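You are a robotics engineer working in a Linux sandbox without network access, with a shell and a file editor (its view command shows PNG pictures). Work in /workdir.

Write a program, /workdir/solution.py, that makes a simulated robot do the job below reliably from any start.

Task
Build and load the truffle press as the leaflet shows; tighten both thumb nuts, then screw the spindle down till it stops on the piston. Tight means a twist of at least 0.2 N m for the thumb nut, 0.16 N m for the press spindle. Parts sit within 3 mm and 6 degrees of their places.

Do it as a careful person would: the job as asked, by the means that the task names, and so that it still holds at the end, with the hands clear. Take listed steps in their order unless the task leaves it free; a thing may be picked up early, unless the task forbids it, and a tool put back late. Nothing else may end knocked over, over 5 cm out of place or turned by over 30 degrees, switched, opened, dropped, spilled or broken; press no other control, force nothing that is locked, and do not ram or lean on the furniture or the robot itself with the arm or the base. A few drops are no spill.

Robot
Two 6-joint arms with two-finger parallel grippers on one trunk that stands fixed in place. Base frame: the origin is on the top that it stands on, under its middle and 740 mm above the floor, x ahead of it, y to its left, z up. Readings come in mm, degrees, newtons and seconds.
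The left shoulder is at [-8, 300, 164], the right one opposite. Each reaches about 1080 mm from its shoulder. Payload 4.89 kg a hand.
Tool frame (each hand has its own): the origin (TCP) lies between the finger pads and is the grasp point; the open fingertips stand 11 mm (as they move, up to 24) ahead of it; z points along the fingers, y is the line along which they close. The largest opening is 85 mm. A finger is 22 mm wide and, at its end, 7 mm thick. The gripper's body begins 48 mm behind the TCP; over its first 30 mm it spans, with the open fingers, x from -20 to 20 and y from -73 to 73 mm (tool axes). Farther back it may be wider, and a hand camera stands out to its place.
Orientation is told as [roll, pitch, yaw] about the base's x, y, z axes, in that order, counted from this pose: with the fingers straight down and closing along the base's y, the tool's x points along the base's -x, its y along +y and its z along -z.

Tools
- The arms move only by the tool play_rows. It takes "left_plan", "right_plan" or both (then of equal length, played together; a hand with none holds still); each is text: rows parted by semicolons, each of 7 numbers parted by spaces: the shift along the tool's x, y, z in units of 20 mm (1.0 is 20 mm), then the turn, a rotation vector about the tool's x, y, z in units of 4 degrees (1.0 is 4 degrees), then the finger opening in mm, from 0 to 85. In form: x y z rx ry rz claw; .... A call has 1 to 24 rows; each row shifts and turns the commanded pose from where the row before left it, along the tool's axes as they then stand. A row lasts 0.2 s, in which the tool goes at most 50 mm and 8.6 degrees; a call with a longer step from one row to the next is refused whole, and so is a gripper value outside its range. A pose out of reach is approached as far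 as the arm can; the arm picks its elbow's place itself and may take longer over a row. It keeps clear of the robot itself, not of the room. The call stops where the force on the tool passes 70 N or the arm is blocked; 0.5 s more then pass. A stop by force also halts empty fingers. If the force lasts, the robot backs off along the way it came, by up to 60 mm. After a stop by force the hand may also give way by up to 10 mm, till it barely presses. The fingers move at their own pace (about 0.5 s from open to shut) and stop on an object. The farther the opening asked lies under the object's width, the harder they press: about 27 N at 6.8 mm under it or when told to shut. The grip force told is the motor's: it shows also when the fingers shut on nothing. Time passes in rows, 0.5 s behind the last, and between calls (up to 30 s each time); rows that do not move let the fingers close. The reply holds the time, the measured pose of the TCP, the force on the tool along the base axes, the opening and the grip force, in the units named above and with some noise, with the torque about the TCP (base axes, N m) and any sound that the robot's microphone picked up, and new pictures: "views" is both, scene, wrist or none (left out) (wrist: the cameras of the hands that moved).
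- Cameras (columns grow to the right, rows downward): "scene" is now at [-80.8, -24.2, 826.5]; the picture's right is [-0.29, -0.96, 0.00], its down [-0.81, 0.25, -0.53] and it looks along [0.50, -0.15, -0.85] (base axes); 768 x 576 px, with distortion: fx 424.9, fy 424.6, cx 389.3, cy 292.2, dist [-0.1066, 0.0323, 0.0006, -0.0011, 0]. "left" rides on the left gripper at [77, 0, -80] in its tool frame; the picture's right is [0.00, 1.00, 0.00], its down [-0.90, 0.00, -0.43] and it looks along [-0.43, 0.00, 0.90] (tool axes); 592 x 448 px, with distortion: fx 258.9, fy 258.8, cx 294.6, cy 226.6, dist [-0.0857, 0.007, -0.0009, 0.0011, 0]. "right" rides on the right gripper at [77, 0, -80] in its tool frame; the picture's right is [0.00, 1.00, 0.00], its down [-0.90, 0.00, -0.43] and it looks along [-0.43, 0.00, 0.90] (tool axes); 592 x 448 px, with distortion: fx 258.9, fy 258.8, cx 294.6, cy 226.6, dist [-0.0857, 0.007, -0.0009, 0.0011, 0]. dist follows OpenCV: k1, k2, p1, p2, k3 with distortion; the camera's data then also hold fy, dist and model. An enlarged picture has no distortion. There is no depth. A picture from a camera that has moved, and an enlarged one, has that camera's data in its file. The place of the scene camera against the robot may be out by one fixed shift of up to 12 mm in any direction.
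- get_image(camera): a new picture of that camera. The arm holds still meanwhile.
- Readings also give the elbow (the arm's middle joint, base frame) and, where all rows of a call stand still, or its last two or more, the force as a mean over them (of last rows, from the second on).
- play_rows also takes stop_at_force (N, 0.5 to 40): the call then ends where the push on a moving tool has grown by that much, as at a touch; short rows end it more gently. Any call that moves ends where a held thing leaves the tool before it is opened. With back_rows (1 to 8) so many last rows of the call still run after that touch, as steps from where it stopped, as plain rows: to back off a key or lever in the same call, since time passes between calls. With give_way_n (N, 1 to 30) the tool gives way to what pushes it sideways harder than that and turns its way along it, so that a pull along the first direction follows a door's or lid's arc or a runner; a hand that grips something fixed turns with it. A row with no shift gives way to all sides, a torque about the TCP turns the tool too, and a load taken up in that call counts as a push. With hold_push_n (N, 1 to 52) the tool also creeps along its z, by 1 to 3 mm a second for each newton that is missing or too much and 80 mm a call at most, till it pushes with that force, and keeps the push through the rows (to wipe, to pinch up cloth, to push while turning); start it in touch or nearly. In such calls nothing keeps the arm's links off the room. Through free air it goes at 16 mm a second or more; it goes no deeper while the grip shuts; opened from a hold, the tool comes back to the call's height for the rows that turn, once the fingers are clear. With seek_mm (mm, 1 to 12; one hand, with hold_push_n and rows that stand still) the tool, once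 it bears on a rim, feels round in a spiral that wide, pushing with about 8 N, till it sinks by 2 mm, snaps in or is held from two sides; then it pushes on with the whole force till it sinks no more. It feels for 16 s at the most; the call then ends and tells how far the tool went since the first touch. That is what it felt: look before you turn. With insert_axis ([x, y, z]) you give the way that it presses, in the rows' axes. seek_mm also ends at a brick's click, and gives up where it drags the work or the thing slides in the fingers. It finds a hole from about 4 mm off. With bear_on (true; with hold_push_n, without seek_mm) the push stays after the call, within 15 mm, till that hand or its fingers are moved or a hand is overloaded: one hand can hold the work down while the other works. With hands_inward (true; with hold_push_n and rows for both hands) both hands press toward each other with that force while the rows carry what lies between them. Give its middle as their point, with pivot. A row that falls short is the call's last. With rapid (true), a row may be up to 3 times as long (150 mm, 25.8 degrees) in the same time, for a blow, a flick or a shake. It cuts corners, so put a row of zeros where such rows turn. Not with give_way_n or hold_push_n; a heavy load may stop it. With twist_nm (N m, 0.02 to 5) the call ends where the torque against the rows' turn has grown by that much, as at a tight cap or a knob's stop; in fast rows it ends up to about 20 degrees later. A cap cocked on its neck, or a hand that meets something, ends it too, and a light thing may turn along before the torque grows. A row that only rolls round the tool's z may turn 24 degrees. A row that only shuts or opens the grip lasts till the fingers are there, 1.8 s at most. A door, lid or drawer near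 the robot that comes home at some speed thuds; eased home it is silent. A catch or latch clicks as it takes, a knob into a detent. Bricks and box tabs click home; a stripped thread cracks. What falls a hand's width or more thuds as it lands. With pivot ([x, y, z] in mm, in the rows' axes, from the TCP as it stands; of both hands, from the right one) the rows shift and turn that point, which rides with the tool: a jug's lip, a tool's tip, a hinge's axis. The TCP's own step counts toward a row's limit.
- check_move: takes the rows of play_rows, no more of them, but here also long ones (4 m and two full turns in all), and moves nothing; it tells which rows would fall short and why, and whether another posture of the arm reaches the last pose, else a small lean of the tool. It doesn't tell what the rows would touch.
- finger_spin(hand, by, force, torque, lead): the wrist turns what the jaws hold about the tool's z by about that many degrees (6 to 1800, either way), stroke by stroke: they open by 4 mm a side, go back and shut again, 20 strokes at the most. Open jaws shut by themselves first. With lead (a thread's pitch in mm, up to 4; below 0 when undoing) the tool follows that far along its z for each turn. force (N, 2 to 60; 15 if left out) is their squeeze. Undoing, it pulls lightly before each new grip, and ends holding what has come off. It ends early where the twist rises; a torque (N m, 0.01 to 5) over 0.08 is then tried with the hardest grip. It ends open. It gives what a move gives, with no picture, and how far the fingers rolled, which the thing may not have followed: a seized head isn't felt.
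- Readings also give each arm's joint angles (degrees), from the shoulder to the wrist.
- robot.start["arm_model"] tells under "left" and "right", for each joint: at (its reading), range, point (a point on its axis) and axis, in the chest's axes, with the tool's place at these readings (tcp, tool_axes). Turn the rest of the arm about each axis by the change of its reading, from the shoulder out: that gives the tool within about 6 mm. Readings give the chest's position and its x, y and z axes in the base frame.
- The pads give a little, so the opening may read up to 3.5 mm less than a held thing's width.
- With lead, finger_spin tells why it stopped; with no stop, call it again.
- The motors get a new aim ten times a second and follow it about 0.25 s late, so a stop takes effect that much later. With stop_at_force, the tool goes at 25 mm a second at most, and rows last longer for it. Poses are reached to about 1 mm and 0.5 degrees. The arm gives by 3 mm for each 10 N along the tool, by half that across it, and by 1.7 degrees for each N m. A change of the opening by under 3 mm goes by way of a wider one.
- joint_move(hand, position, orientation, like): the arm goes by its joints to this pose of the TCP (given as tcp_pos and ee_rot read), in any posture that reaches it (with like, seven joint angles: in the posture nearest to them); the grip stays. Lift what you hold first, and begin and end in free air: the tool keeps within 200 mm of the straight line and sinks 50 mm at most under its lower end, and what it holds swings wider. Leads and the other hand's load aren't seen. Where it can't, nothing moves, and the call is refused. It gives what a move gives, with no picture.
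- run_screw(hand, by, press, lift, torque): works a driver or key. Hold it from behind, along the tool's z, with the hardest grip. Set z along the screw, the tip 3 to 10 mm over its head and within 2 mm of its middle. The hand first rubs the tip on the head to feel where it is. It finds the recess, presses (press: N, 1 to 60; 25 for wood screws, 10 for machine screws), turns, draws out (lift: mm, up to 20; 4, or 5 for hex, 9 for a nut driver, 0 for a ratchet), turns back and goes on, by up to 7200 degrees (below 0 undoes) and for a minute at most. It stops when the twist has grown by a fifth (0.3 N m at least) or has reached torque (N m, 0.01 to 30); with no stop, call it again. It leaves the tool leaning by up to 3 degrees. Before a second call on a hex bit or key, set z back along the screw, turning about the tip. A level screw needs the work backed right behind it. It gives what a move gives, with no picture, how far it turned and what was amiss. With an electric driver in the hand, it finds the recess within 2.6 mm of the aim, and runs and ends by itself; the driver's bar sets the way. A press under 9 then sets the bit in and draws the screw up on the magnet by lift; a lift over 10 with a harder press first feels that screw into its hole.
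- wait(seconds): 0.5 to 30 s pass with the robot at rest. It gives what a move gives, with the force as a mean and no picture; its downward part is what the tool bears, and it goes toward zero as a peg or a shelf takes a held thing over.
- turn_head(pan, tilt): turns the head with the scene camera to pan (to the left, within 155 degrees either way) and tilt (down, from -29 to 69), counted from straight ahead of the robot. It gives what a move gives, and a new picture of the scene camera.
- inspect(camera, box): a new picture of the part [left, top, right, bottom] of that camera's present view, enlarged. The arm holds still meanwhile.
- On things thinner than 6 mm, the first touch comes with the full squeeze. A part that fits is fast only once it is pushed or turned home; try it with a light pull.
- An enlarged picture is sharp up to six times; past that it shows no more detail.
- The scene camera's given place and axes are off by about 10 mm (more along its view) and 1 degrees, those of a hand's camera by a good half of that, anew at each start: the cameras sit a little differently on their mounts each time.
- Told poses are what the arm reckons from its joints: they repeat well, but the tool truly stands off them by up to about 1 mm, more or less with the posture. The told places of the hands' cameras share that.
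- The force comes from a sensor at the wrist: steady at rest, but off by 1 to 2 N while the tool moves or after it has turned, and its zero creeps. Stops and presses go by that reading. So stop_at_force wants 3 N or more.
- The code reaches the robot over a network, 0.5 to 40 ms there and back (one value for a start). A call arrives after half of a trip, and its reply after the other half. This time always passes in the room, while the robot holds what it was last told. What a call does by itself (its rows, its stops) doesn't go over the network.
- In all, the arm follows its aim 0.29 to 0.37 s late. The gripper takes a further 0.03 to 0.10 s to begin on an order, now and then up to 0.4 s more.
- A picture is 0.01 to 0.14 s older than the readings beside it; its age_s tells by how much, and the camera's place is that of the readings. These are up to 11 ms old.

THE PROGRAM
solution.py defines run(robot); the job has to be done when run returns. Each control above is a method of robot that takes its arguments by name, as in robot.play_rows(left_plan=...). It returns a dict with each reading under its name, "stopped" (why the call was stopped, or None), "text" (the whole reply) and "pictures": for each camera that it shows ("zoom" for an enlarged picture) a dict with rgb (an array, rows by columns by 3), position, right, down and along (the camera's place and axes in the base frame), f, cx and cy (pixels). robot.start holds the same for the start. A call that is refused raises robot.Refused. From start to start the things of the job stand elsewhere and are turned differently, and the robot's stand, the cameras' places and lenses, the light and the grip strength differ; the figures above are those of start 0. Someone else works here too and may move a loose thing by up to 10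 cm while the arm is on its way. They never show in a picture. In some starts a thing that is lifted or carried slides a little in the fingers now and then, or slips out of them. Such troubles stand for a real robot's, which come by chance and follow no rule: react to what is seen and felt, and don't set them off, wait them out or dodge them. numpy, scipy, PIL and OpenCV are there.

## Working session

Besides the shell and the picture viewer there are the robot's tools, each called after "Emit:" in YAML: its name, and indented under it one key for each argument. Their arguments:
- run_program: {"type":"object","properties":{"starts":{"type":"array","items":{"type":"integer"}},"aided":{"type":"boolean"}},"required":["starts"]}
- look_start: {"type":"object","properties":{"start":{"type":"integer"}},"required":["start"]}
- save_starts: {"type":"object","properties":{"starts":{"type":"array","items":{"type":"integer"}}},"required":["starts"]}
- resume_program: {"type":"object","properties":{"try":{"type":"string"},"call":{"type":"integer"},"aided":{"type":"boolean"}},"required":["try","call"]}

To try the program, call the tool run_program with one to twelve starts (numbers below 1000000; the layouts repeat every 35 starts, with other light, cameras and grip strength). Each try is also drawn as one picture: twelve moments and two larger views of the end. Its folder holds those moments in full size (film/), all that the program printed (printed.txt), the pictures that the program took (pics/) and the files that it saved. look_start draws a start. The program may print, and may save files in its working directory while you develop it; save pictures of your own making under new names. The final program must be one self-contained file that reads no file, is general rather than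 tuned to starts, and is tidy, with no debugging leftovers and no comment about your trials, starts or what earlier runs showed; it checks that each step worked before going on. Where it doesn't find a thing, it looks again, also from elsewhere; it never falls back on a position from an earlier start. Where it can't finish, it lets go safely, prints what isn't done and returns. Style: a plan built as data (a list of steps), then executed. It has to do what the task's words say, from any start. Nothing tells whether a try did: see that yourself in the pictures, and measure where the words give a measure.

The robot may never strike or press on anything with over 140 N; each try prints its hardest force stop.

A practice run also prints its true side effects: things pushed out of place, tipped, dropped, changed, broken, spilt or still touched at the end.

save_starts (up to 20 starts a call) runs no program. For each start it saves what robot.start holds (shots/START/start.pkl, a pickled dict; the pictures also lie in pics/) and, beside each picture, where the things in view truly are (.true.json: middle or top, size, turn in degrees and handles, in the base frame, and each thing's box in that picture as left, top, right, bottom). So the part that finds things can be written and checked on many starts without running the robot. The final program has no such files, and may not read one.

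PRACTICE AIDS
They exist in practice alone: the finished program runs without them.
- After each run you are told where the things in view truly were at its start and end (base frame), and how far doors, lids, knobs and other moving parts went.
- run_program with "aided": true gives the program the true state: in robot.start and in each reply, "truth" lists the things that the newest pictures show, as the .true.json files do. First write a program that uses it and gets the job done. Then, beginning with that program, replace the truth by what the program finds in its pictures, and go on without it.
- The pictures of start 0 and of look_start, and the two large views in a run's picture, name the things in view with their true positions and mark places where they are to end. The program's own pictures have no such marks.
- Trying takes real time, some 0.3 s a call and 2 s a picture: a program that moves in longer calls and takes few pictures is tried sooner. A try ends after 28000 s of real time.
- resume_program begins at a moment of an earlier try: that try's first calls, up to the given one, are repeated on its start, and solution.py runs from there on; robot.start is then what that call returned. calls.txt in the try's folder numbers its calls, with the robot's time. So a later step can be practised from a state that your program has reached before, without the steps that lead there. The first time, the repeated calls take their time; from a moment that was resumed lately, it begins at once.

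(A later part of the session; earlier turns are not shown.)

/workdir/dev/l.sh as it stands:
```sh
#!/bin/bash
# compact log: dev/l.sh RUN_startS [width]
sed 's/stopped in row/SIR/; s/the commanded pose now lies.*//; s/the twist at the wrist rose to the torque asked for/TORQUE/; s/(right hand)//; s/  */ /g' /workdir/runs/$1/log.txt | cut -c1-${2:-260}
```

Emit:
run_program:
  starts: [0,1,2,3,8,9,10,15]
  aided: true

```text
start 0: the program ran to its end; ended at 1019 s after 289 calls; force stops 0; side effects: none; picture: runs/023_start0/film.png
truly, at the start (base frame, mm): press frame middle [390.0, -255.0, 95.0], turned -90.0 degrees; catch cup middle [151.0, -152.0, 13.0], turned 70.0 degrees; die holder middle [375.0, -77.0, 9.0], turned -14.0 degrees; brass die middle [179.0, -250.0, 8.0], turned -42.0 degrees; press barrel middle [522.0, -171.0, 40.0], turned 106.0 degrees; chilled paste roll middle [482.0, -272.0, 29.0], turned -120.0 degrees; press piston middle [285.0, -214.0, 12.0], turned -15.0 degrees; press crossbar middle [222.0, -376.0, 7.0], turned 51.0 degrees; thumb nut middle [494.0, -511.0, 8.0], turned 49.0 degrees; thumb nut middle [335.0, -498.0, 8.0], turned 156.0 degrees; press spindle middle [362.0, -401.0, 16.0], turned -33.0 degrees; fountain auger middle [450.0, 35.0, 88.0], turned -90.0 degrees; auger holder middle [450.0, 35.0, 30.0], turned -90.0 degrees; small white board middle [523.0, -70.0, 2.0], turned -90.0 degrees; leaflet middle [698.0, -223.0, 133.0], turned -90.0 degrees; fountain tower middle [428.0, 135.0, 70.0], turned -90.0 degrees
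truly, at the end (base frame, mm): press frame middle [389.0, -255.0, 95.0], turned -90.0 degrees; catch cup middle [389.0, -254.0, 29.0], turned 150.0 degrees; die holder middle [389.0, -255.0, 65.0], turned -90.0 degrees; press barrel middle [388.0, -255.0, 104.0], turned -166.0 degrees; chilled paste roll middle [389.0, -255.0, 105.0], turned 125.0 degrees; press piston middle [389.0, -255.0, 146.0], turned 74.0 degrees; press crossbar middle [390.0, -255.0, 173.0], turned 90.0 degrees; thumb nut middle [389.0, -307.0, 188.0], turned -166.0 degrees; thumb nut middle [389.0, -203.0, 188.0], turned -40.0 degrees; press spindle middle [390.0, -255.0, 205.0], turned 177.0 degrees; fountain base middle [353.0, 270.0, 41.0], turned -90.0 degrees; fountain tower middle [428.0, 135.0, 70.0], turned -90.0 degrees; leaflet middle [689.0, 270.0, 133.0], turned -90.0 degrees; spindle holder middle [460.0, -425.0, 20.0], turned -90.0 degrees; small fountain tier middle [265.0, 150.0, 13.0], turned -90.0 degrees; fountain auger middle [450.0, 35.0, 88.0], turned -90.0 degrees
cpu 228 steps 16

start 1: the program ran to its end; ended at 77 s after 38 calls; force stops 0; side effects: pp base is still touched; picture: runs/023_start1/film.png
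truly, at the start (base frame, mm): press frame middle [201.0, -433.0, 95.0], turned 96.0 degrees; catch cup middle [413.0, -276.0, 13.0], turned 47.0 degrees; die holder middle [364.0, -140.0, 9.0], turned -4.0 degrees; brass die middle [211.0, -11.0, 8.0], turned -167.0 degrees; press barrel middle [289.0, -263.0, 40.0], turned 148.0 degrees; chilled paste roll middle [580.0, 8.0, 29.0], turned -66.0 degrees; press piston middle [372.0, -358.0, 12.0], turned -75.0 degrees; press crossbar middle [497.0, -225.0, 7.0], turned 91.0 degrees; thumb nut middle [311.0, -378.0, 8.0], turned -43.0 degrees; thumb nut middle [169.0, -112.0, 8.0], turned -87.0 degrees; press spindle middle [171.0, -270.0, 16.0], turned -150.0 degrees; fountain auger middle [450.0, 35.0, 88.0], turned -90.0 degrees; auger holder middle [450.0, 35.0, 30.0], turned -90.0 degrees; fountain tower middle [428.0, 135.0, 70.0], turned -90.0 degrees; small white board middle [523.0, -70.0, 2.0], turned -90.0 degrees; medium fountain tier middle [325.0, 45.0, 15.0], turned -90.0 degrees
truly, at the end (base frame, mm): press frame middle [242.0, -175.0, 318.0], turned 12.0 degrees; catch cup middle [413.0, -276.0, 13.0], turned 47.0 degrees; die holder middle [364.0, -140.0, 9.0], turned -4.0 degrees; brass die middle [211.0, -11.0, 8.0], turned -167.0 degrees; press barrel middle [326.0, -232.0, 25.0], turned 133.0 degrees; chilled paste roll middle [580.0, 8.0, 29.0], turned -66.0 degrees; press piston middle [372.0, -358.0, 12.0], turned -75.0 degrees; press crossbar middle [497.0, -225.0, 7.0], turned 91.0 degrees; thumb nut middle [311.0, -378.0, 8.0], turned -43.0 degrees; thumb nut middle [169.0, -112.0, 8.0], turned -87.0 degrees; press spindle middle [136.0, -287.0, 16.0], turned 146.0 degrees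; fountain base middle [353.0, 270.0, 41.0], turned -90.0 degrees; fountain tower middle [428.0, 135.0, 70.0], turned -90.0 degrees; leaflet middle [689.0, 270.0, 133.0], turned -90.0 degrees; small fountain tier middle [265.0, 150.0, 13.0], turned -90.0 degrees; fountain auger middle [450.0, 35.0, 88.0], turned -90.0 degrees
[37] Trouble: something is under the frame
[37] Trouble: there is no way to bring the frame there
[37] Trouble: there is no way to bring the frame there
[37] Trouble: there is no way to bring the frame there
[37] Trouble: there is no way to bring the frame there
[37] Trouble: there is no way to bring the frame there
[37] Trouble: there is no way to bring the frame there
[37] Trouble: there is no way to bring the frame there
[37] Giving up, as there is no way to bring the frame there. Not done: frame within reach; catch cup in the ring; die holder over the posts; die in its holder; barrel on the die; paste roll in the barrel; piston on the roll; crossbar on the posts; first thumb nut on its stud; first thumb nut tight; second thumb nut on its stud; second thumb nut tight; spindle in the crossbar; spindle down on the piston
[37] Trouble: there is no way to bring the frame there
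[37] Trouble: there is no way to bring the frame there
cpu 191 steps 2

start 2: the program ran to its end; ended at 1224 s after 428 calls; force stops 0; side effects: none; picture: runs/023_start2/film.png
truly, at the start (base frame, mm): press frame middle [399.0, -246.0, 95.0], turned 77.0 degrees; catch cup middle [226.0, -293.0, 13.0], turned -63.0 degrees; die holder middle [394.0, -106.0, 9.0], turned 1.0 degrees; brass die middle [277.0, -59.0, 8.0], turned -133.0 degrees; press barrel middle [528.0, -173.0, 40.0], turned -88.0 degrees; chilled paste roll middle [553.0, -30.0, 32.0], turned 50.0 degrees; press piston middle [549.0, -326.0, 12.0], turned -72.0 degrees; press crossbar middle [322.0, -416.0, 7.0], turned 109.0 degrees; thumb nut middle [408.0, -492.0, 8.0], turned 45.0 degrees; thumb nut middle [205.0, -468.0, 8.0], turned 77.0 degrees; press spindle middle [548.0, -488.0, 16.0], turned -86.0 degrees; fountain auger middle [450.0, 35.0, 88.0], turned -90.0 degrees; gift box lid middle [430.0, -735.0, 30.0], turned -90.0 degrees; auger holder middle [450.0, 35.0, 30.0], turned -90.0 degrees; small white board middle [522.0, -71.0, 2.0], turned -98.0 degrees; fountain tower middle [428.0, 135.0, 70.0], turned -90.0 degrees
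truly, at the end (base frame, mm): press frame middle [397.0, -245.0, 95.0], turned 75.0 degrees; catch cup middle [397.0, -243.0, 29.0], turned 121.0 degrees; die holder middle [397.0, -244.0, 65.0], turned 75.0 degrees; press barrel middle [397.0, -244.0, 104.0], turned -51.0 degrees; chilled paste roll middle [397.0, -243.0, 105.0], turned 131.0 degrees; press piston middle [397.0, -243.0, 146.0], turned -16.0 degrees; press crossbar middle [397.0, -245.0, 173.0], turned -105.0 degrees; thumb nut middle [384.0, -295.0, 188.0], turned -156.0 degrees; thumb nut middle [410.0, -194.0, 188.0], turned 154.0 degrees; press spindle middle [397.0, -245.0, 205.0], turned 119.0 degrees; fountain base middle [353.0, 270.0, 41.0], turned -90.0 degrees; fountain tower middle [428.0, 135.0, 70.0], turned -90.0 degrees; leaflet middle [689.0, 270.0, 133.0], turned -90.0 degrees; fountain auger middle [450.0, 35.0, 88.0], turned -90.0 degrees; small fountain tier middle [265.0, 150.0, 13.0], turned -90.0 degrees; leaflet middle [694.0, -255.0, 133.0], turned -90.0 degrees
[95] Trouble: the fingers missed the die
[309] Trouble: the nut does not sit right
[377] Trouble: the spindle does not sit right
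cpu 259 steps 16

start 3: the program ran to its end; ended at 2027 s after 748 calls; force stops 0; side effects: none; picture: runs/023_start3/film.png
truly, at the start (base frame, mm): press frame middle [493.0, -510.0, 95.0], turned 10.0 degrees; catch cup middle [337.0, -621.0, 13.0], turned 98.0 degrees; die holder middle [385.0, -265.0, 9.0], turned 1.0 degrees; brass die middle [254.0, -351.0, 8.0], turned -90.0 degrees; press barrel middle [536.0, -361.0, 40.0], turned 131.0 degrees; chilled paste roll middle [330.0, -350.0, 29.0], turned -107.0 degrees; press piston middle [122.0, -638.0, 12.0], turned 97.0 degrees; press crossbar middle [225.0, -465.0, 7.0], turned -5.0 degrees; thumb nut middle [255.0, -414.0, 8.0], turned -171.0 degrees; thumb nut middle [128.0, -543.0, 8.0], turned 150.0 degrees; press spindle middle [327.0, -471.0, 16.0], turned 108.0 degrees; fountain auger middle [450.0, -165.0, 88.0], turned -90.0 degrees; fountain tower middle [428.0, -65.0, 70.0], turned -90.0 degrees; fountain base middle [353.0, 70.0, 41.0], turned -90.0 degrees; auger holder middle [450.0, -165.0, 30.0], turned -90.0 degrees; medium fountain tier middle [325.0, -155.0, 15.0], turned -90.0 degrees
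truly, at the end (base frame, mm): press frame middle [493.0, -510.0, 95.0], turned 10.0 degrees; die holder middle [492.0, -510.0, 65.0], turned -170.0 degrees; brass die middle [492.0, -511.0, 68.0], turned 113.0 degrees; press barrel middle [492.0, -511.0, 104.0], turned -36.0 degrees; chilled paste roll middle [491.0, -510.0, 105.0], turned 86.0 degrees; press piston middle [492.0, -511.0, 146.0], turned 68.0 degrees; press crossbar middle [493.0, -510.0, 173.0], turned 10.0 degrees; thumb nut middle [544.0, -501.0, 188.0], turned 35.0 degrees; thumb nut middle [442.0, -519.0, 188.0], turned 104.0 degrees; press spindle middle [493.0, -510.0, 205.0], turned -67.0 degrees; leaflet middle [694.0, -455.0, 133.0], turned -90.0 degrees; spindle holder middle [460.0, -625.0, 20.0], turned -90.0 degrees
[264] Trouble: the nut does not sit right
[410] Trouble: the spindle does not sit right
[458] Trouble: the spindle does not sit right
[506] Trouble: the spindle does not sit right
[554] Trouble: the spindle does not sit right
[602] Trouble: the spindle does not sit right
[650] Trouble: the spindle does not sit right
[698] Trouble: the spindle does not sit right
[746] Trouble: the spindle does not sit right
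[746] Giving up, as the spindle does not sit right. Not done: spindle down on the piston
cpu 311 steps 15

start 8: the simulator could not run this start; take another

start 9: the program ran to its end; ended at 1073 s after 342 calls; force stops 0; side effects: none; picture: runs/023_start9/film.png
truly, at the start (base frame, mm): press frame middle [340.0, -255.0, 95.0], turned -90.0 degrees; catch cup middle [160.0, -155.0, 13.0], turned -154.0 degrees; die holder middle [339.0, -94.0, 9.0], turned 9.0 degrees; brass die middle [121.0, -20.0, 8.0], turned -30.0 degrees; press barrel middle [497.0, -187.0, 40.0], turned -86.0 degrees; chilled paste roll middle [476.0, -70.0, 33.0], turned 93.0 degrees; press piston middle [466.0, -276.0, 12.0], turned 133.0 degrees; press crossbar middle [152.0, -293.0, 7.0], turned 116.0 degrees; thumb nut middle [391.0, -487.0, 8.0], turned 4.0 degrees; press spindle middle [389.0, -398.0, 16.0], turned -85.0 degrees; fountain auger middle [400.0, 35.0, 88.0], turned -90.0 degrees; leaflet middle [650.0, -215.0, 133.0], turned -90.0 degrees; small white board middle [474.0, -58.0, 2.0], turned -98.0 degrees; short card divider middle [508.0, -690.0, 15.0], turned -90.0 degrees; short card divider middle [541.0, -690.0, 15.0], turned -90.0 degrees; auger holder middle [400.0, 35.0, 30.0], turned -90.0 degrees
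truly, at the end (base frame, mm): press frame middle [338.0, -255.0, 95.0], turned -90.0 degrees; catch cup middle [338.0, -254.0, 29.0], turned -34.0 degrees; die holder middle [339.0, -254.0, 65.0], turned -90.0 degrees; press barrel middle [339.0, -254.0, 104.0], turned 4.0 degrees; chilled paste roll middle [339.0, -253.0, 105.0], turned 61.0 degrees; press piston middle [339.0, -254.0, 146.0], turned -166.0 degrees; press crossbar middle [338.0, -255.0, 173.0], turned 90.0 degrees; thumb nut middle [338.0, -203.0, 188.0], turned -30.0 degrees; thumb nut middle [338.0, -307.0, 188.0], turned 127.0 degrees; press spindle middle [338.0, -255.0, 205.0], turned -38.0 degrees; fountain base middle [303.0, 270.0, 41.0], turned -90.0 degrees; leaflet middle [639.0, 270.0, 133.0], turned -90.0 degrees; fountain tower middle [378.0, 135.0, 70.0], turned -90.0 degrees; spindle holder middle [410.0, -425.0, 20.0], turned -90.0 degrees; fountain auger middle [400.0, 35.0, 88.0], turned -90.0 degrees; leaflet middle [650.0, -215.0, 133.0], turned -90.0 degrees
[144] Trouble: the fingers missed the piston
cpu 237 steps 16

start 10: the program ran to its end; ended at 1111 s after 305 calls; force stops 0; side effects: none; picture: runs/023_start10/film.png
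truly, at the start (base frame, mm): press frame middle [496.0, -496.0, 95.0], turned -176.0 degrees; catch cup middle [331.0, -476.0, 13.0], turned -23.0 degrees; die holder middle [315.0, -265.0, 9.0], turned 179.0 degrees; brass die middle [421.0, -356.0, 8.0], turned -55.0 degrees; press barrel middle [322.0, -353.0, 40.0], turned -98.0 degrees; chilled paste roll middle [526.0, -291.0, 33.0], turned -92.0 degrees; press piston middle [178.0, -651.0, 12.0], turned 55.0 degrees; press crossbar middle [347.0, -658.0, 7.0], turned -31.0 degrees; thumb nut middle [216.0, -423.0, 8.0], turned -79.0 degrees; thumb nut middle [231.0, -474.0, 8.0], turned -106.0 degrees; press spindle middle [503.0, -638.0, 23.0], turned -124.0 degrees; fountain auger middle [450.0, -165.0, 88.0], turned -90.0 degrees; leaflet middle [689.0, 70.0, 133.0], turned -90.0 degrees; fountain tower middle [428.0, -65.0, 70.0], turned -90.0 degrees; auger holder middle [450.0, -165.0, 30.0], turned -90.0 degrees; gift box lid middle [430.0, -935.0, 30.0], turned -90.0 degrees
truly, at the end (base frame, mm): press frame middle [495.0, -496.0, 95.0], turned -177.0 degrees; catch cup middle [495.0, -496.0, 29.0], turned 155.0 degrees; die holder middle [495.0, -496.0, 65.0], turned 3.0 degrees; brass die middle [494.0, -496.0, 68.0], turned 158.0 degrees; press barrel middle [495.0, -496.0, 104.0], turned -96.0 degrees; chilled paste roll middle [494.0, -498.0, 105.0], turned 111.0 degrees; press piston middle [495.0, -496.0, 146.0], turned -100.0 degrees; press crossbar middle [496.0, -496.0, 173.0], turned 3.0 degrees; thumb nut middle [444.0, -499.0, 188.0], turned -23.0 degrees; thumb nut middle [547.0, -493.0, 188.0], turned 166.0 degrees; press spindle middle [496.0, -496.0, 205.0], turned -173.0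 degrees; leaflet middle [694.0, -455.0, 133.0], turned -90.0 degrees; spindle holder middle [483.0, -649.0, 20.0], turned -98.0 degrees; small white board middle [537.0, -309.0, 2.0], turned -82.0 degrees
cpu 202 steps 16

start 15: the program ran to its end; ended at 1463 s after 514 calls; force stops 0; side effects: none; picture: runs/023_start15/film.png
truly, at the start (base frame, mm): press frame middle [368.0, -342.0, 95.0], turned -178.0 degrees; catch cup middle [215.0, -199.0, 13.0], turned -107.0 degrees; die holder middle [376.0, -134.0, 9.0], turned 93.0 degrees; brass die middle [171.0, -376.0, 8.0], turned -2.0 degrees; press barrel middle [484.0, -204.0, 40.0], turned -96.0 degrees; chilled paste roll middle [354.0, -236.0, 29.0], turned -7.0 degrees; press piston middle [116.0, -205.0, 12.0], turned 154.0 degrees; press crossbar middle [397.0, -548.0, 7.0], turned -177.0 degrees; thumb nut middle [185.0, -444.0, 8.0], turned 57.0 degrees; thumb nut middle [207.0, -280.0, 8.0], turned -148.0 degrees; press spindle middle [509.0, -369.0, 22.0], turned -96.0 degrees; fountain auger middle [400.0, -15.0, 88.0], turned -90.0 degrees; auger holder middle [400.0, -15.0, 30.0], turned -90.0 degrees; fountain tower middle [378.0, 85.0, 70.0], turned -90.0 degrees; small white board middle [473.0, -120.0, 2.0], turned -90.0 degrees; gift box lid middle [380.0, -785.0, 30.0], turned -90.0 degrees
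truly, at the end (base frame, mm): press frame middle [367.0, -341.0, 95.0], turned -178.0 degrees; catch cup middle [368.0, -341.0, 29.0], turned -115.0 degrees; die holder middle [367.0, -341.0, 65.0], turned 2.0 degrees; press barrel middle [367.0, -340.0, 104.0], turned -93.0 degrees; chilled paste roll middle [368.0, -340.0, 105.0], turned 115.0 degrees; press piston middle [367.0, -341.0, 146.0], turned 156.0 degrees; press crossbar middle [368.0, -341.0, 173.0], turned 2.0 degrees; thumb nut middle [315.0, -343.0, 188.0], turned -39.0 degrees; thumb nut middle [419.0, -339.0, 188.0], turned 53.0 degrees; press spindle middle [368.0, -341.0, 205.0], turned -9.0 degrees; fountain base middle [303.0, 220.0, 41.0], turned -90.0 degrees; leaflet middle [639.0, 220.0, 133.0], turned -90.0 degrees; spindle holder middle [410.0, -475.0, 20.0], turned -90.0 degrees; leaflet middle [654.0, -325.0, 133.0], turned -90.0 degrees; fountain tower middle [378.0, 85.0, 70.0], turned -90.0 degrees
[315] Trouble: something is in the way of the fingers at the spindle
[350] Trouble: the right arm was stopped: stopped in row 20 (right hand): the arm was blocked (hand on something outside); the commanded pose is now the measured one
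[445] Trouble: the spindle does not sit right
cpu 277 steps 16
```

```bash
cd /workdir; ls runs | grep 023; ls runs/023_start8 2>/dev/null | head; dev/l.sh 023_start1 230 | grep -v "^==.*no way" | sed -n '14,60p'
```

```text
023_start0
023_start1
023_start10
023_start15
023_start2
023_start3
023_start8
023_start9
log.txt
pics
printed.txt
solution.py
state003.pkl
survey034.pkl
== [28] t=38.3 Done: parts found
 [30] 59.5 play_r20 [214.1 -479.6 226.4] [0.2 40.0 34.0] F[0.5 -1.1 -1.8] M[0.03 0.14 -0.1] o34.1 g0.1 
 FIT[31] frame s0.90 d[ 1.41 -0.5 0. 0. 0. 0.09] at [ 204.25 -430.86 0. 0. 0. 93.87] err [ 0.25 1.14 -0. ] true tilt 0 yaw 94.0
 [32] 60.9 play_r2 [214.8 -478.7 226.3] [0.1 40.0 34.0] F[0.5 -1.4 -2.0] M[0.05 0.15 -0.13] o34.1 g0.1 
 [33] 65.6 play_r20 {'stop_at_force': 6} [214.3 -478.9 152.3] [0.1 40.0 34.0] F[-0.2 -0.1 -0.5] M[-0.01 0.04 0.01] o34.1 g0.1 
 [34] 66.8 play_r2 [214.6 -479.4 152.5] [0.0 40.0 34.0] F[1.5 -2.3 0.5] M[-0.01 0.06 -0.01] o12.0 g30.5 
 [36] 71.5 play_r18 [221.0 -185.7 237.0] [0.1 40.0 0.2] F[0.1 0.5 -16.1] M[-0.19 -0.06 -0.01] o11.5 g30.0 
 [37] 74.0 play_r16 {'stop_at_force': 8} [221.6 -185.2 200.4] [-0.1 40.0 0.1] F[0.0 -0.2 -15.9] M[-0.17 -0.13 -0.01] o11.5 g30.8 SIR 10 : TOUCH; 
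== [37] t=74.0 Trouble: something is under the frame
 [38] 76.8 play_r11 [221.3 -185.2 399.9] [0.1 39.9 0.1] F[0.1 -0.4 -16.5] M[-0.12 -0.12 -0.04] o11.5 g31.1 
```

View /workdir/runs/023_start1/film.png

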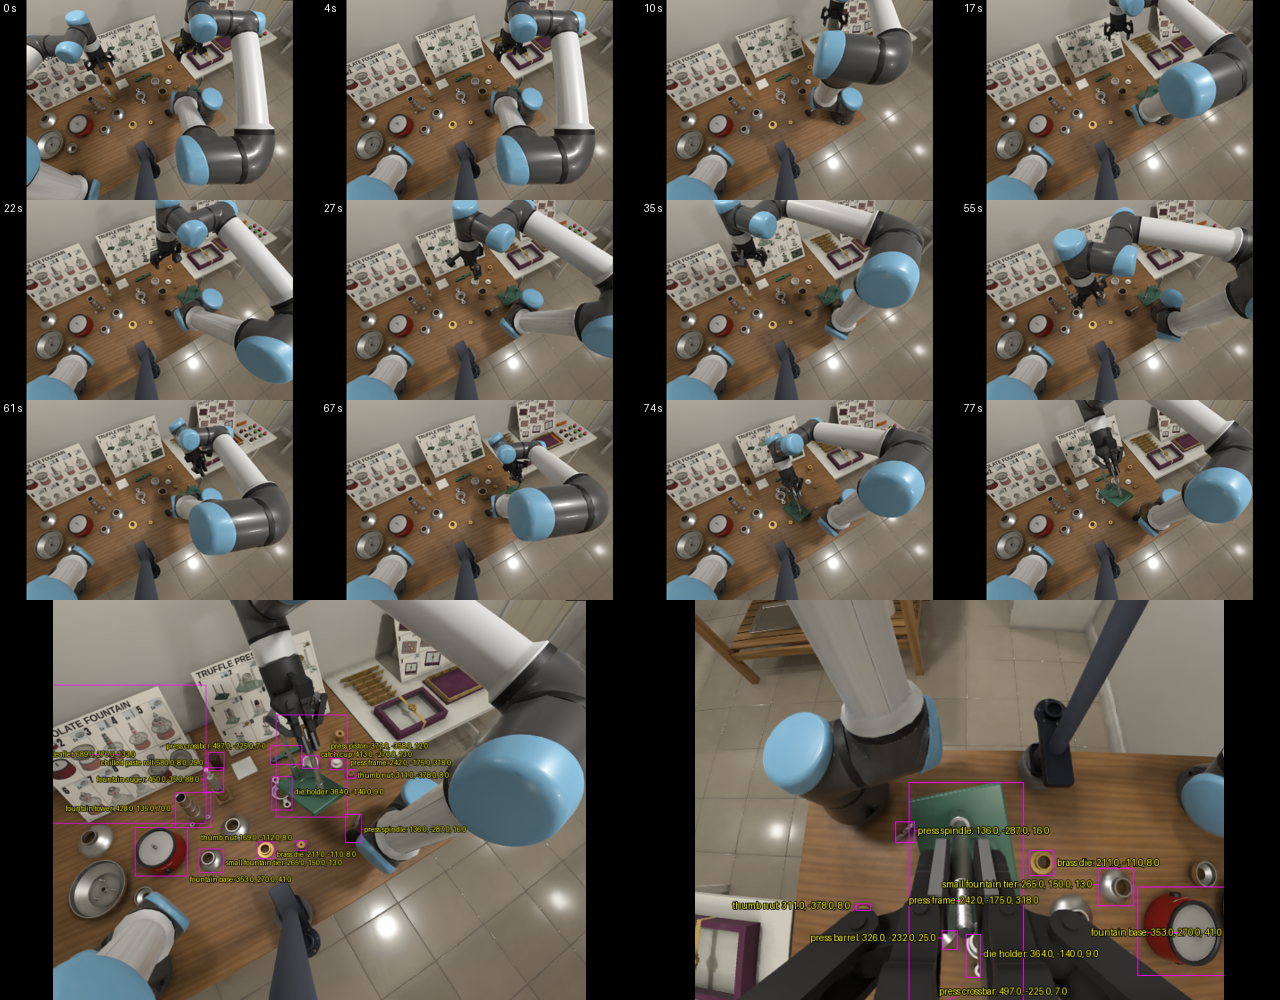

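```bash
cd /workdir; for s in 0 2 3 9 10 15; do echo "--- $s"; dev/l.sh 023_start$s 200 | grep -E "FIT\[[0-9]+\] (nut|spindle) s|Trouble|Done: .*(nut|spindle)" | sed 's/true tilt.*//' | awk '/FIT/ && $0 !~ / (1[5-9][0-9])\.[0-9]* / {next} {print}' | head -26 | cut -c1-150; done
```

```text
--- 0
 FIT[208] nut s0.95 d[-0.59 0.71 1.41 -0.06 0.02 -0. ] at [ 389.52 -307.48 186.81 -0.06 0.02 90.35] err [-0.49 -0.48 1.81] 
== [208] t=449.7 Done: first thumb nut on its stud
 FIT[212] nut s0.91 d[ 0.22 0.98 0. 0. 0. -0. ] at [ 389.25 -306.67 185.4 0. 0. 90.35] err [-0.75 0.33 0.4 ] 
 FIT[223] nut s0.72 d[ 0.21 0.88 2.65 -0.13 0.04 -0. ] at [ 389.35 -306.69 182.65 -0.13 0.04 90.35] err [0.33 1.32 2.65] 
== [223] t=626.1 Done: first thumb nut tight
 FIT[240] nut s0.92 d[ 0.02 0.54 2.11 -0.35 0.44 0. ] at [ 389.36 -204.47 187.51 -0.35 0.44 89.54] err [-0.69 -0.41 2.51] 
== [240] t=656.4 Done: second thumb nut on its stud
 FIT[244] nut s0.88 d[1.39 0.83 0. 0. 0. 0. ] at [ 389.08 -203.11 185.4 0. 0. 89.54] err [-0.92 0.89 0.4 ] 
 FIT[255] nut s0.81 d[ 1.81 0.05 1.19 -0.55 0.76 0. ] at [ 389.87 -202.69 181.19 -0.55 0.76 89.53] err [0.79 0.42 1.19] 
== [255] t=824.4 Done: second thumb nut tight
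 FIT[273] spindle s0.70 d[ 1.38 -0. -0.29 0.56 0.71 0. ] at [ 389.6 -253.83 172.71 0.56 0.71 89.96] err [0.06 2.89 0.2 ] 
== [273] t=861.1 Done: spindle in the crossbar
 FIT[277] spindle s0.53 d[-0.31 0.4 0. 0. 0. -0. ] at [ 389.19 -255.53 173. 0. 0. 89.95] err [-0.81 0.61 0.5 ] 
 FIT[287] spindle s0.61 d[-0.57 1.04 2.46 0.12 0.68 -0. ] at [ 388.55 -255.79 160.46 0.12 0.68 89.95] err [-1.35 -0.09 2.96] 
 FIT[287] spindle s0.63 d[-1.08 0.59 2.21 -0.09 0.99 -0. ] at [ 389. -256.3 160.21 -0.09 0.99 89.95] err [-1.07 -0.34 2.7 ] 
== [287] t=1011.7 Done: spindle down on the piston
--- 2
== [95] t=177.2 Trouble: the fingers missed the die
 FIT[245] nut s0.93 d[-0.54 -0.35 1.06 -0.1 -0.13 0. ] at [ 385.87 -297.77 186.46 -0.1 -0.13 76.11] err [-1.15 -1.78 1.46] 
== [245] t=468.0 Done: first thumb nut on its stud
 FIT[249] nut s0.90 d[ 0.29 -0.17 0. 0. 0. -0. ] at [ 385.9 -296.92 185.4 0. 0. 76.11] err [-1.1 -0.92 0.4 ] 
 FIT[260] nut s0.86 d[ 2.12 -0.17 1.72 -0.04 -0.4 -0. ] at [ 386.33 -295.15 181.72 -0.04 -0.4 76.11] err [1.31 1.8 1.72] 
== [260] t=638.8 Done: first thumb nut tight
 FIT[294] nut s0.91 d[ 0.38 1.49 1.57 0.1 0.06 -0. ] at [ 409.01 -197.2 186.97 0.1 0.06 75.24] err [-0.98 -2.2 1.97] 
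== [294] t=708.2 Done: second thumb nut on its stud
 FIT[298] nut s0.86 d[ 1.87 1.72 0. 0. 0. -0. ] at [ 409.17 -195.71 185.4 0. 0. 75.24] err [-0.83 -0.71 0.4 ] 
 FIT[309] nut s0.90 d[ 2.47 2.34 1.51 -0.28 -0.28 -0. ] at [ 408.73 -194.97 181.51 -0.28 -0.28 75.24] err [-1.32 0. 1.51] 
== [309] t=882.5 Trouble: the nut does not sit right
 FIT[345] nut s0.93 d[-1.47 1.77 -1.35 0.23 -0.23 0. ] at [ 409.2 -196.02 181.35 0.23 -0.23 75.38] err [-0.77 -1.06 1.35] 
 FIT[348] nut s0.92 d[-1.06 1.78 0. 0. 0. 0. ] at [ 409.31 -195.62 181.35 0. 0. 75.39] err [-0.69 -0.62 1.35] 
 FIT[357] nut s0.92 d[-1.31 2.33 1.32 0.04 -0.17 0. ] at [ 408.71 -195.73 181.32 0.04 -0.17 75.38] err [-1.29 -1.75 1.32] 
== [357] t=971.7 Done: second thumb nut tight
 FIT[377] spindle s0.68 d[ 6.71 -0.27 -1.1 -0.5 -0.97 -0. ] at [ 397.6 -240.92 171.9 -0.5 -0.97 74.65] err [ 0.02 3.54 -0.61] 
== [377] t=1016.1 Trouble: the spindle does not sit right
 FIT[413] spindle s0.63 d[-0.97 1.21 10.02 0.2 -1.31 0. ] at [ 395.49 -245.03 175.52 0.2 -1.31 74.76] err [-1.6 -1. 3.02] 
== [413] t=1075.0 Done: spindle in the crossbar
 FIT[416] spindle s0.51 d[-1.68 0.96 0. 0. 0. 0. ] at [ 395.54 -245.78 173. 0. 0. 74.76] err [-1.42 -0.65 0.5 ] 
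 FIT[426] spindle s0.61 d[ 1.13 0.99 2.17 -0.21 -0.02 0. ] at [ 396.26 -243.06 160.17 -0.21 -0.02 74.76] err [-0.88 2.1 2.67] 
 FIT[426] spindle s0.60 d[ 0.51 0.04 2.01 -0.79 0.37 0. ] at [ 397. -243.9 160.01 -0.79 0.37 74.76] err [-0.51 1.69 2.5 ] 
== [426] t=1217.5 Done: spindle down on the piston
--- 3
 FIT[233] nut s0.76 d[-0.17 0.13 0. 0. 0. 0. ] at [ 350.12 -340.18 0. 0. 0. 160. ] err [ 0.12 -1.18 0. ] 
 FIT[248] nut s0.81 d[ 0.51 0.61 2.63 0.17 0.29 -0. ] at [ 544.14 -499.21 188.03 0.17 0.29 -169.46] err [0.09 1.81 3.03] 
== [248] t=514.8 Done: first thumb nut on its stud
 FIT[253] nut s0.84 d[ 0.8 2.78 0. 0. 0. -0. ] at [ 544.25 -501.39 185.4 0. 0. -169.46] err [ 0.25 -0.39 0.4 ] 
 FIT[264] nut s0.78 d[-0.13 0.85 3.84 0.34 -0.01 -0. ] at [ 544.81 -499.32 183.84 0.34 -0.01 -169.46] err [-0.19 1.73 3.84] 
== [264] t=712.2 Trouble: the nut does not sit right
 FIT[319] nut s0.80 d[-0.85 0.67 -0.5 -0.06 0.42 -0. ] at [ 546.31 -501.71 182.2 -0.06 0.42 -169.81] err [ 1.25 -0.73 2.2 ] 
 FIT[322] nut s0.88 d[-0.51 0.51 0. 0. 0. -0. ] at [ 545.94 -501.61 182.2 0. 0. -169.81] err [ 0.94 -0.61 2.2 ] 
 FIT[331] nut s0.77 d[ 0.49 -1.12 2.61 -0.4 0.01 -0. ] at [ 544.68 -500.19 182.61 -0.4 0.01 -169.81] err [-0.32 0.76 2.61] 
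== [331] t=858.3 Done: first thumb nut tight
 FIT[361] nut s0.95 d[-0.01 0.14 2.25 -0.01 0.13 0. ] at [ 443.77 -520.07 187.65 -0.01 0.13 -170.25] err [ 0.75 -1.07 2.65] 
== [361] t=917.2 Done: second thumb nut on its stud
 FIT[365] nut s0.84 d[1.22 0.17 0. 0. 0. 0. ] at [ 442.56 -520.3 185.4 0. 0. -170.25] err [-0.44 -1.3 0.4 ] 
 FIT[376] nut s0.85 d[ 1.34 -2.13 2.54 -0. -0.18 0. ] at [ 442.06 -518.06 182.54 -0. -0.18 -170.25] err [0.08 0.95 2.54] 
== [376] t=1108.7 Done: second thumb nut tight
 FIT[395] spindle s0.70 d[0.06 2.68 2.5 0.04 0.07 0. ] at [ 493.15 -512.64 175.5 0.04 0.07 -170.23] err [-0.04 -2.63 3. ] 
== [395] t=1150.3 Done: spindle in the crossbar
 FIT[400] spindle s0.54 d[-0.61 1.64 0. 0. 0. 0. ] at [ 493.64 -511.49 173. 0. 0. -170.23] err [ 0.51 -1.51 0.5 ] 
 FIT[410] spindle s0.57 d[-1.96 -0.15 4.32 0.2 -0.21 0. ] at [ 494.66 -509.5 162.32 0.2 -0.21 -170.23] err [1.67 0.67 4.82] 
 FIT[410] spindle s0.55 d[-1.89 -0.06 4.32 0.26 -0.26 0. ] at [ 494.61 -509.6 162.32 0.26 -0.26 -170.23] err [1.65 0.63 4.82] 
== [410] t=1315.9 Trouble: the spindle does not sit right
 FIT[446] spindle s0.69 d[ 0.47 1.26 -3.04 -0.11 -0.95 0. ] at [ 493.63 -511.19 162.46 -0.11 -0.95 -170.41] err [ 1.3 -1.18 4.96] 
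 FIT[449] spindle s0.72 d[-1.11 0.99 0. 0. 0. -0. ] at [ 495.15 -510.66 162.46 0. 0. -170.41] err [ 2.02 -0.69 4.96] 
 FIT[458] spindle s0.67 d[ 1.03 -0.58 3.72 0.1 0.5 -0. ] at [ 492.77 -509.47 161.72 0.1 0.5 -170.41] err [-0.78 0.52 4.22] 
== [458] t=1417.4 Trouble: the spindle does not sit right
 FIT[494] spindle s0.66 d[-0.12 -0.02 -3.3 -0.81 -0.46 0. ] at [ 494.01 -509.97 162.2 -0.81 -0.46 -170.24] err [ 1.37 -0.59 4.7 ] 
--- 9
== [144] t=270.4 Trouble: the fingers missed the piston
 FIT[247] nut s0.91 d[-0.93 0.2 0.83 0.02 -0.2 -0. ] at [ 339.27 -307.6 186.23 0.02 -0.2 90.43] err [-0.73 -0.63 1.23] 
== [247] t=482.8 Done: first thumb nut on its stud
 FIT[251] nut s0.91 d[-0.06 0.23 0. 0. 0. -0. ] at [ 339.23 -306.73 185.4 0. 0. 90.43] err [-0.77 0.27 0.4 ] 
 FIT[262] nut s0.81 d[ 0.19 0.47 2.16 0.16 -0.34 -0. ] at [ 338.99 -306.48 182.16 0.16 -0.34 90.43] err [0.01 1.48 2.16] 
== [262] t=653.8 Done: first thumb nut tight
 FIT[293] nut s0.95 d[-0.06 -0.35 0.93 0.11 -0.06 -0. ] at [ 339.2 -204.05 186.33 0.11 -0.06 89.6 ] err [-0.78 -1.06 1.33] 
== [293] t=713.0 Done: second thumb nut on its stud
 FIT[297] nut s0.91 d[ 0.61 -0.3 0. 0. 0. -0. ] at [ 339.15 -203.38 185.4 0. 0. 89.6 ] err [-0.85 -0.38 0.4 ] 
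 FIT[308] nut s0.81 d[ 1.39 -0.35 1.15 -0.44 0.16 -0. ] at [ 339.21 -202.6 181.15 -0.44 0.16 89.6 ] err [0.14 0.42 1.15] 
== [308] t=883.5 Done: second thumb nut tight
 FIT[325] spindle s0.63 d[-0.22 -0.23 0.11 -0.09 0.95 -0. ] at [ 339.19 -254.88 173.11 -0.09 0.95 90.14] err [1.12 1.04 0.6 ] 
== [325] t=916.8 Done: spindle in the crossbar
 FIT[330] spindle s0.58 d[-0.35 1.45 0. 0. 0. -0. ] at [ 337.51 -255.01 173. 0. 0. 90.14] err [-0.49 0.12 0.5 ] 
 FIT[340] spindle s0.62 d[ 1.16 0.65 2.19 -0.64 -0.23 -0. ] at [ 338.31 -253.5 160.19 -0.64 -0.23 90.15] err [-0.22 1.44 2.69] 
== [340] t=1068.0 Done: spindle down on the piston
--- 10
 FIT[206] nut s0.77 d[-1.04 0.11 2.52 0.41 -0.42 -0. ] at [ 548.65 -493.86 187.92 0.41 -0.42 -176.27] err [ 0.7 -0.79 2.92] 
== [206] t=447.2 Done: first thumb nut on its stud
 FIT[210] nut s0.86 d[ 0.55 0.26 0. 0. 0. -0. ] at [ 547.07 -494.11 185.4 0. 0. -176.27] err [-0.93 -1.11 0.4 ] 
 FIT[221] nut s0.77 d[-0.76 -2.07 2.56 0.03 -0.06 -0. ] at [ 548.23 -491.69 182.56 0.03 -0.06 -176.27] err [0.24 1.31 2.56] 
== [221] t=637.6 Done: first thumb nut tight
 FIT[238] nut s0.79 d[1.2 1.07 0. 0. 0. 0. ] at [ 358.5 -380.6 0. 0. 0. 160. ] err [-0.5 -0.6 0. ] 
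 FIT[251] nut s0.94 d[ 0.42 0.56 1.87 0.12 -0.02 0. ] at [ 444.99 -500.22 187.27 0.12 -0.02 -176.54] err [ 0.99 -1.2 2.27] 
== [251] t=692.9 Done: second thumb nut on its stud
 FIT[255] nut s0.86 d[1.8 0.45 0. 0. 0. 0. ] at [ 443.6 -500.19 185.4 0. 0. -176.54] err [-0.4 -1.19 0.4 ] 
 FIT[266] nut s0.84 d[ 1.31 -1.42 2.03 -0.24 -0.06 0. ] at [ 443.98 -498.3 182.03 -0.24 -0.06 -176.54] err [-0.01 0.67 2.03] 
== [266] t=880.6 Done: second thumb nut tight
 FIT[288] spindle s0.71 d[-0.11 0.28 2.59 -0.68 0.1 -0. ] at [ 497.31 -497.29 175.59 -0.68 0.1 -177.68] err [ 1.12 -1.86 3.08] 
== [288] t=934.7 Done: spindle in the crossbar
 FIT[292] spindle s0.59 d[ 1.3 0.15 0. 0. 0. -0. ] at [ 495.9 -497.21 173. 0. 0. -177.68] err [-0.24 -1.21 0.5 ] 
 FIT[303] spindle s0.68 d[ 1.34 -2.06 2.86 0.05 0.14 -0. ] at [ 495.76 -495.01 160.86 0.05 0.14 -177.68] err [-0.48 1.03 3.36] 
== [303] t=1106.4 Done: spindle down on the piston
--- 15
 FIT[216] nut s0.88 d[-0.65 -0.36 0. 0. 0. -0. ] at [ 184.6 -443.63 0. 0. 0. 0. ] err [-0.4 0.37 0. ] 
 FIT[231] nut s0.88 d[-0.21 0.29 0. 0. 0. 0. ] at [ 310.1 -220.34 0. 0. 0. 160. ] err [-0.9 -0.34 0. ] 
 FIT[248] nut s0.89 d[-1.36 -0.36 1.16 -0.08 0.13 0. ] at [ 315.64 -342.96 186.56 -0.08 0.13 2.17] err [-0.35 1.05 1.56] 
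== [248] t=515.5 Done: first thumb nut on its stud
 FIT[252] nut s0.87 d[-0.85 -0.29 0. 0. 0. -0. ] at [ 316.15 -342.87 185.4 0. 0. 2.17] err [0.15 1.13 0.4 ] 
 FIT[263] nut s0.83 d[-1.7 -0.24 0.92 -0.03 -0.17 -0. ] at [ 315.3 -342.86 180.92 -0.03 -0.17 2.17] err [0.28 0.15 0.92] 
== [263] t=693.2 Done: first thumb nut tight
 FIT[293] nut s0.77 d[ 0.75 -0.19 1.66 -0.86 -0.02 0. ] at [ 419.22 -341.17 187.06 -0.86 -0.02 1.86] err [ 0.21 -1.05 2.06] 
== [293] t=750.5 Done: second thumb nut on its stud
 FIT[298] nut s0.79 d[0.97 1.45 0. 0. 0. 0. ] at [ 419.39 -339.53 185.4 0. 0. 1.86] err [0.39 0.47 0.4 ] 
 FIT[309] nut s0.84 d[ 0.72 1.86 1.8 -0.15 0.26 0. ] at [ 419.12 -339.13 181.8 -0.15 0.26 1.86] err [0.15 0.89 1.8 ] 
== [309] t=941.3 Done: second thumb nut tight
== [315] t=953.2 Trouble: something is in the way of the fingers at the spindle
== [350] t=1015.5 Trouble: the right arm was stopped: SIR 20 : the arm was blocked (hand on something outside); the commanded pose is now the measured
 FIT[445] spindle s0.62 d[-0.33 3.37 1.49 0.58 0.33 0. ] at [ 367.76 -338.38 174.49 0.58 0.33 2.09] err [0.18 2.16 1.99] 
 FIT[445] spindle s0.60 d[-0.33 3.97 1.59 0.93 0.32 0. ] at [ 367.74 -337.78 174.59 0.93 0.32 2.09] err [0.17 2.47 2.08] 
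== [445] t=1198.8 Trouble: the spindle does not sit right
 FIT[499] spindle s0.60 d[-1.71 1.31 10.29 0.33 0.25 -0. ] at [ 366.46 -340.24 175.79 0.33 0.25 1.89] err [-1.19 0.5 3.29] 
 FIT[499] spindle s0.62 d[-2.25 0.75 10.36 -0.04 0.58 -0. ] at [ 365.95 -340.82 175.86 -0.04 0.58 1.89] err [-1.44 0.23 3.35] 
== [499] t=1300.6 Done: spindle in the crossbar
 FIT[502] spindle s0.53 d[-0.05 0.95 0. 0. 0. -0. ] at [ 368.13 -340.54 173. 0. 0. 1.89] err [0.26 0.47 0.5 ] 
 FIT[512] spindle s0.58 d[-1.9 1.6 2.47 0.37 0.1 -0. ] at [ 366.26 -339.95 160.47 0.37 0.1 1.89] err [-1.51 0.75 2.97] 
 FIT[512] spindle s0.60 d[-1.55 1.94 2.53 0.58 -0.13 -0. ] at [ 366.61 -339.61 160.53 0.58 -0.13 1.89] err [-1.36 0.92 3.03] 
== [512] t=1457.2 Done: spindle down on the piston
```

```bash
cd /workdir; cat runs/023_start8/printed.txt | tail -5; tail -5 runs/023_start8/log.txt | cut -c1-250; ls runs/023_start8/pics | tail -2
```

```text
  [21] 29.8 play_r3  [284.8 -278.7 330.5] [0.1 0.2 2.0] F[0.9 -0.3 -0.5] M[0.05 0.14 0.0] o85.2 g0.1 
  [24] 33.9 play_r17  [277.8 -198.2 330.2] [0.1 -0.1 -89.9] F[-3.4 4.3 -2.2] M[-0.62 -0.49 0.09] o85.2 g0.0 
  [27] 36.7 play_r11  [417.2 -18.3 330.1] [0.1 0.2 -131.2] F[-4.8 6.2 -2.4] M[-0.89 -0.69 0.14] o85.2 g0.0 
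  [30] 41.0 play_r18  [399.1 -60.6 330.6] [0.2 0.3 -29.2] F[-0.6 2.2 -0.8] M[-0.28 -0.09 0.04] o85.2 g0.1 
  [33] 43.9 play_r11  [185.6 -61.7 330.1] [-0.1 0.1 10.0] F[1.0 -0.2 -0.1] M[0.03 0.17 -0.01] o85.2 g0.0 
039_right.json
039_right.png
```

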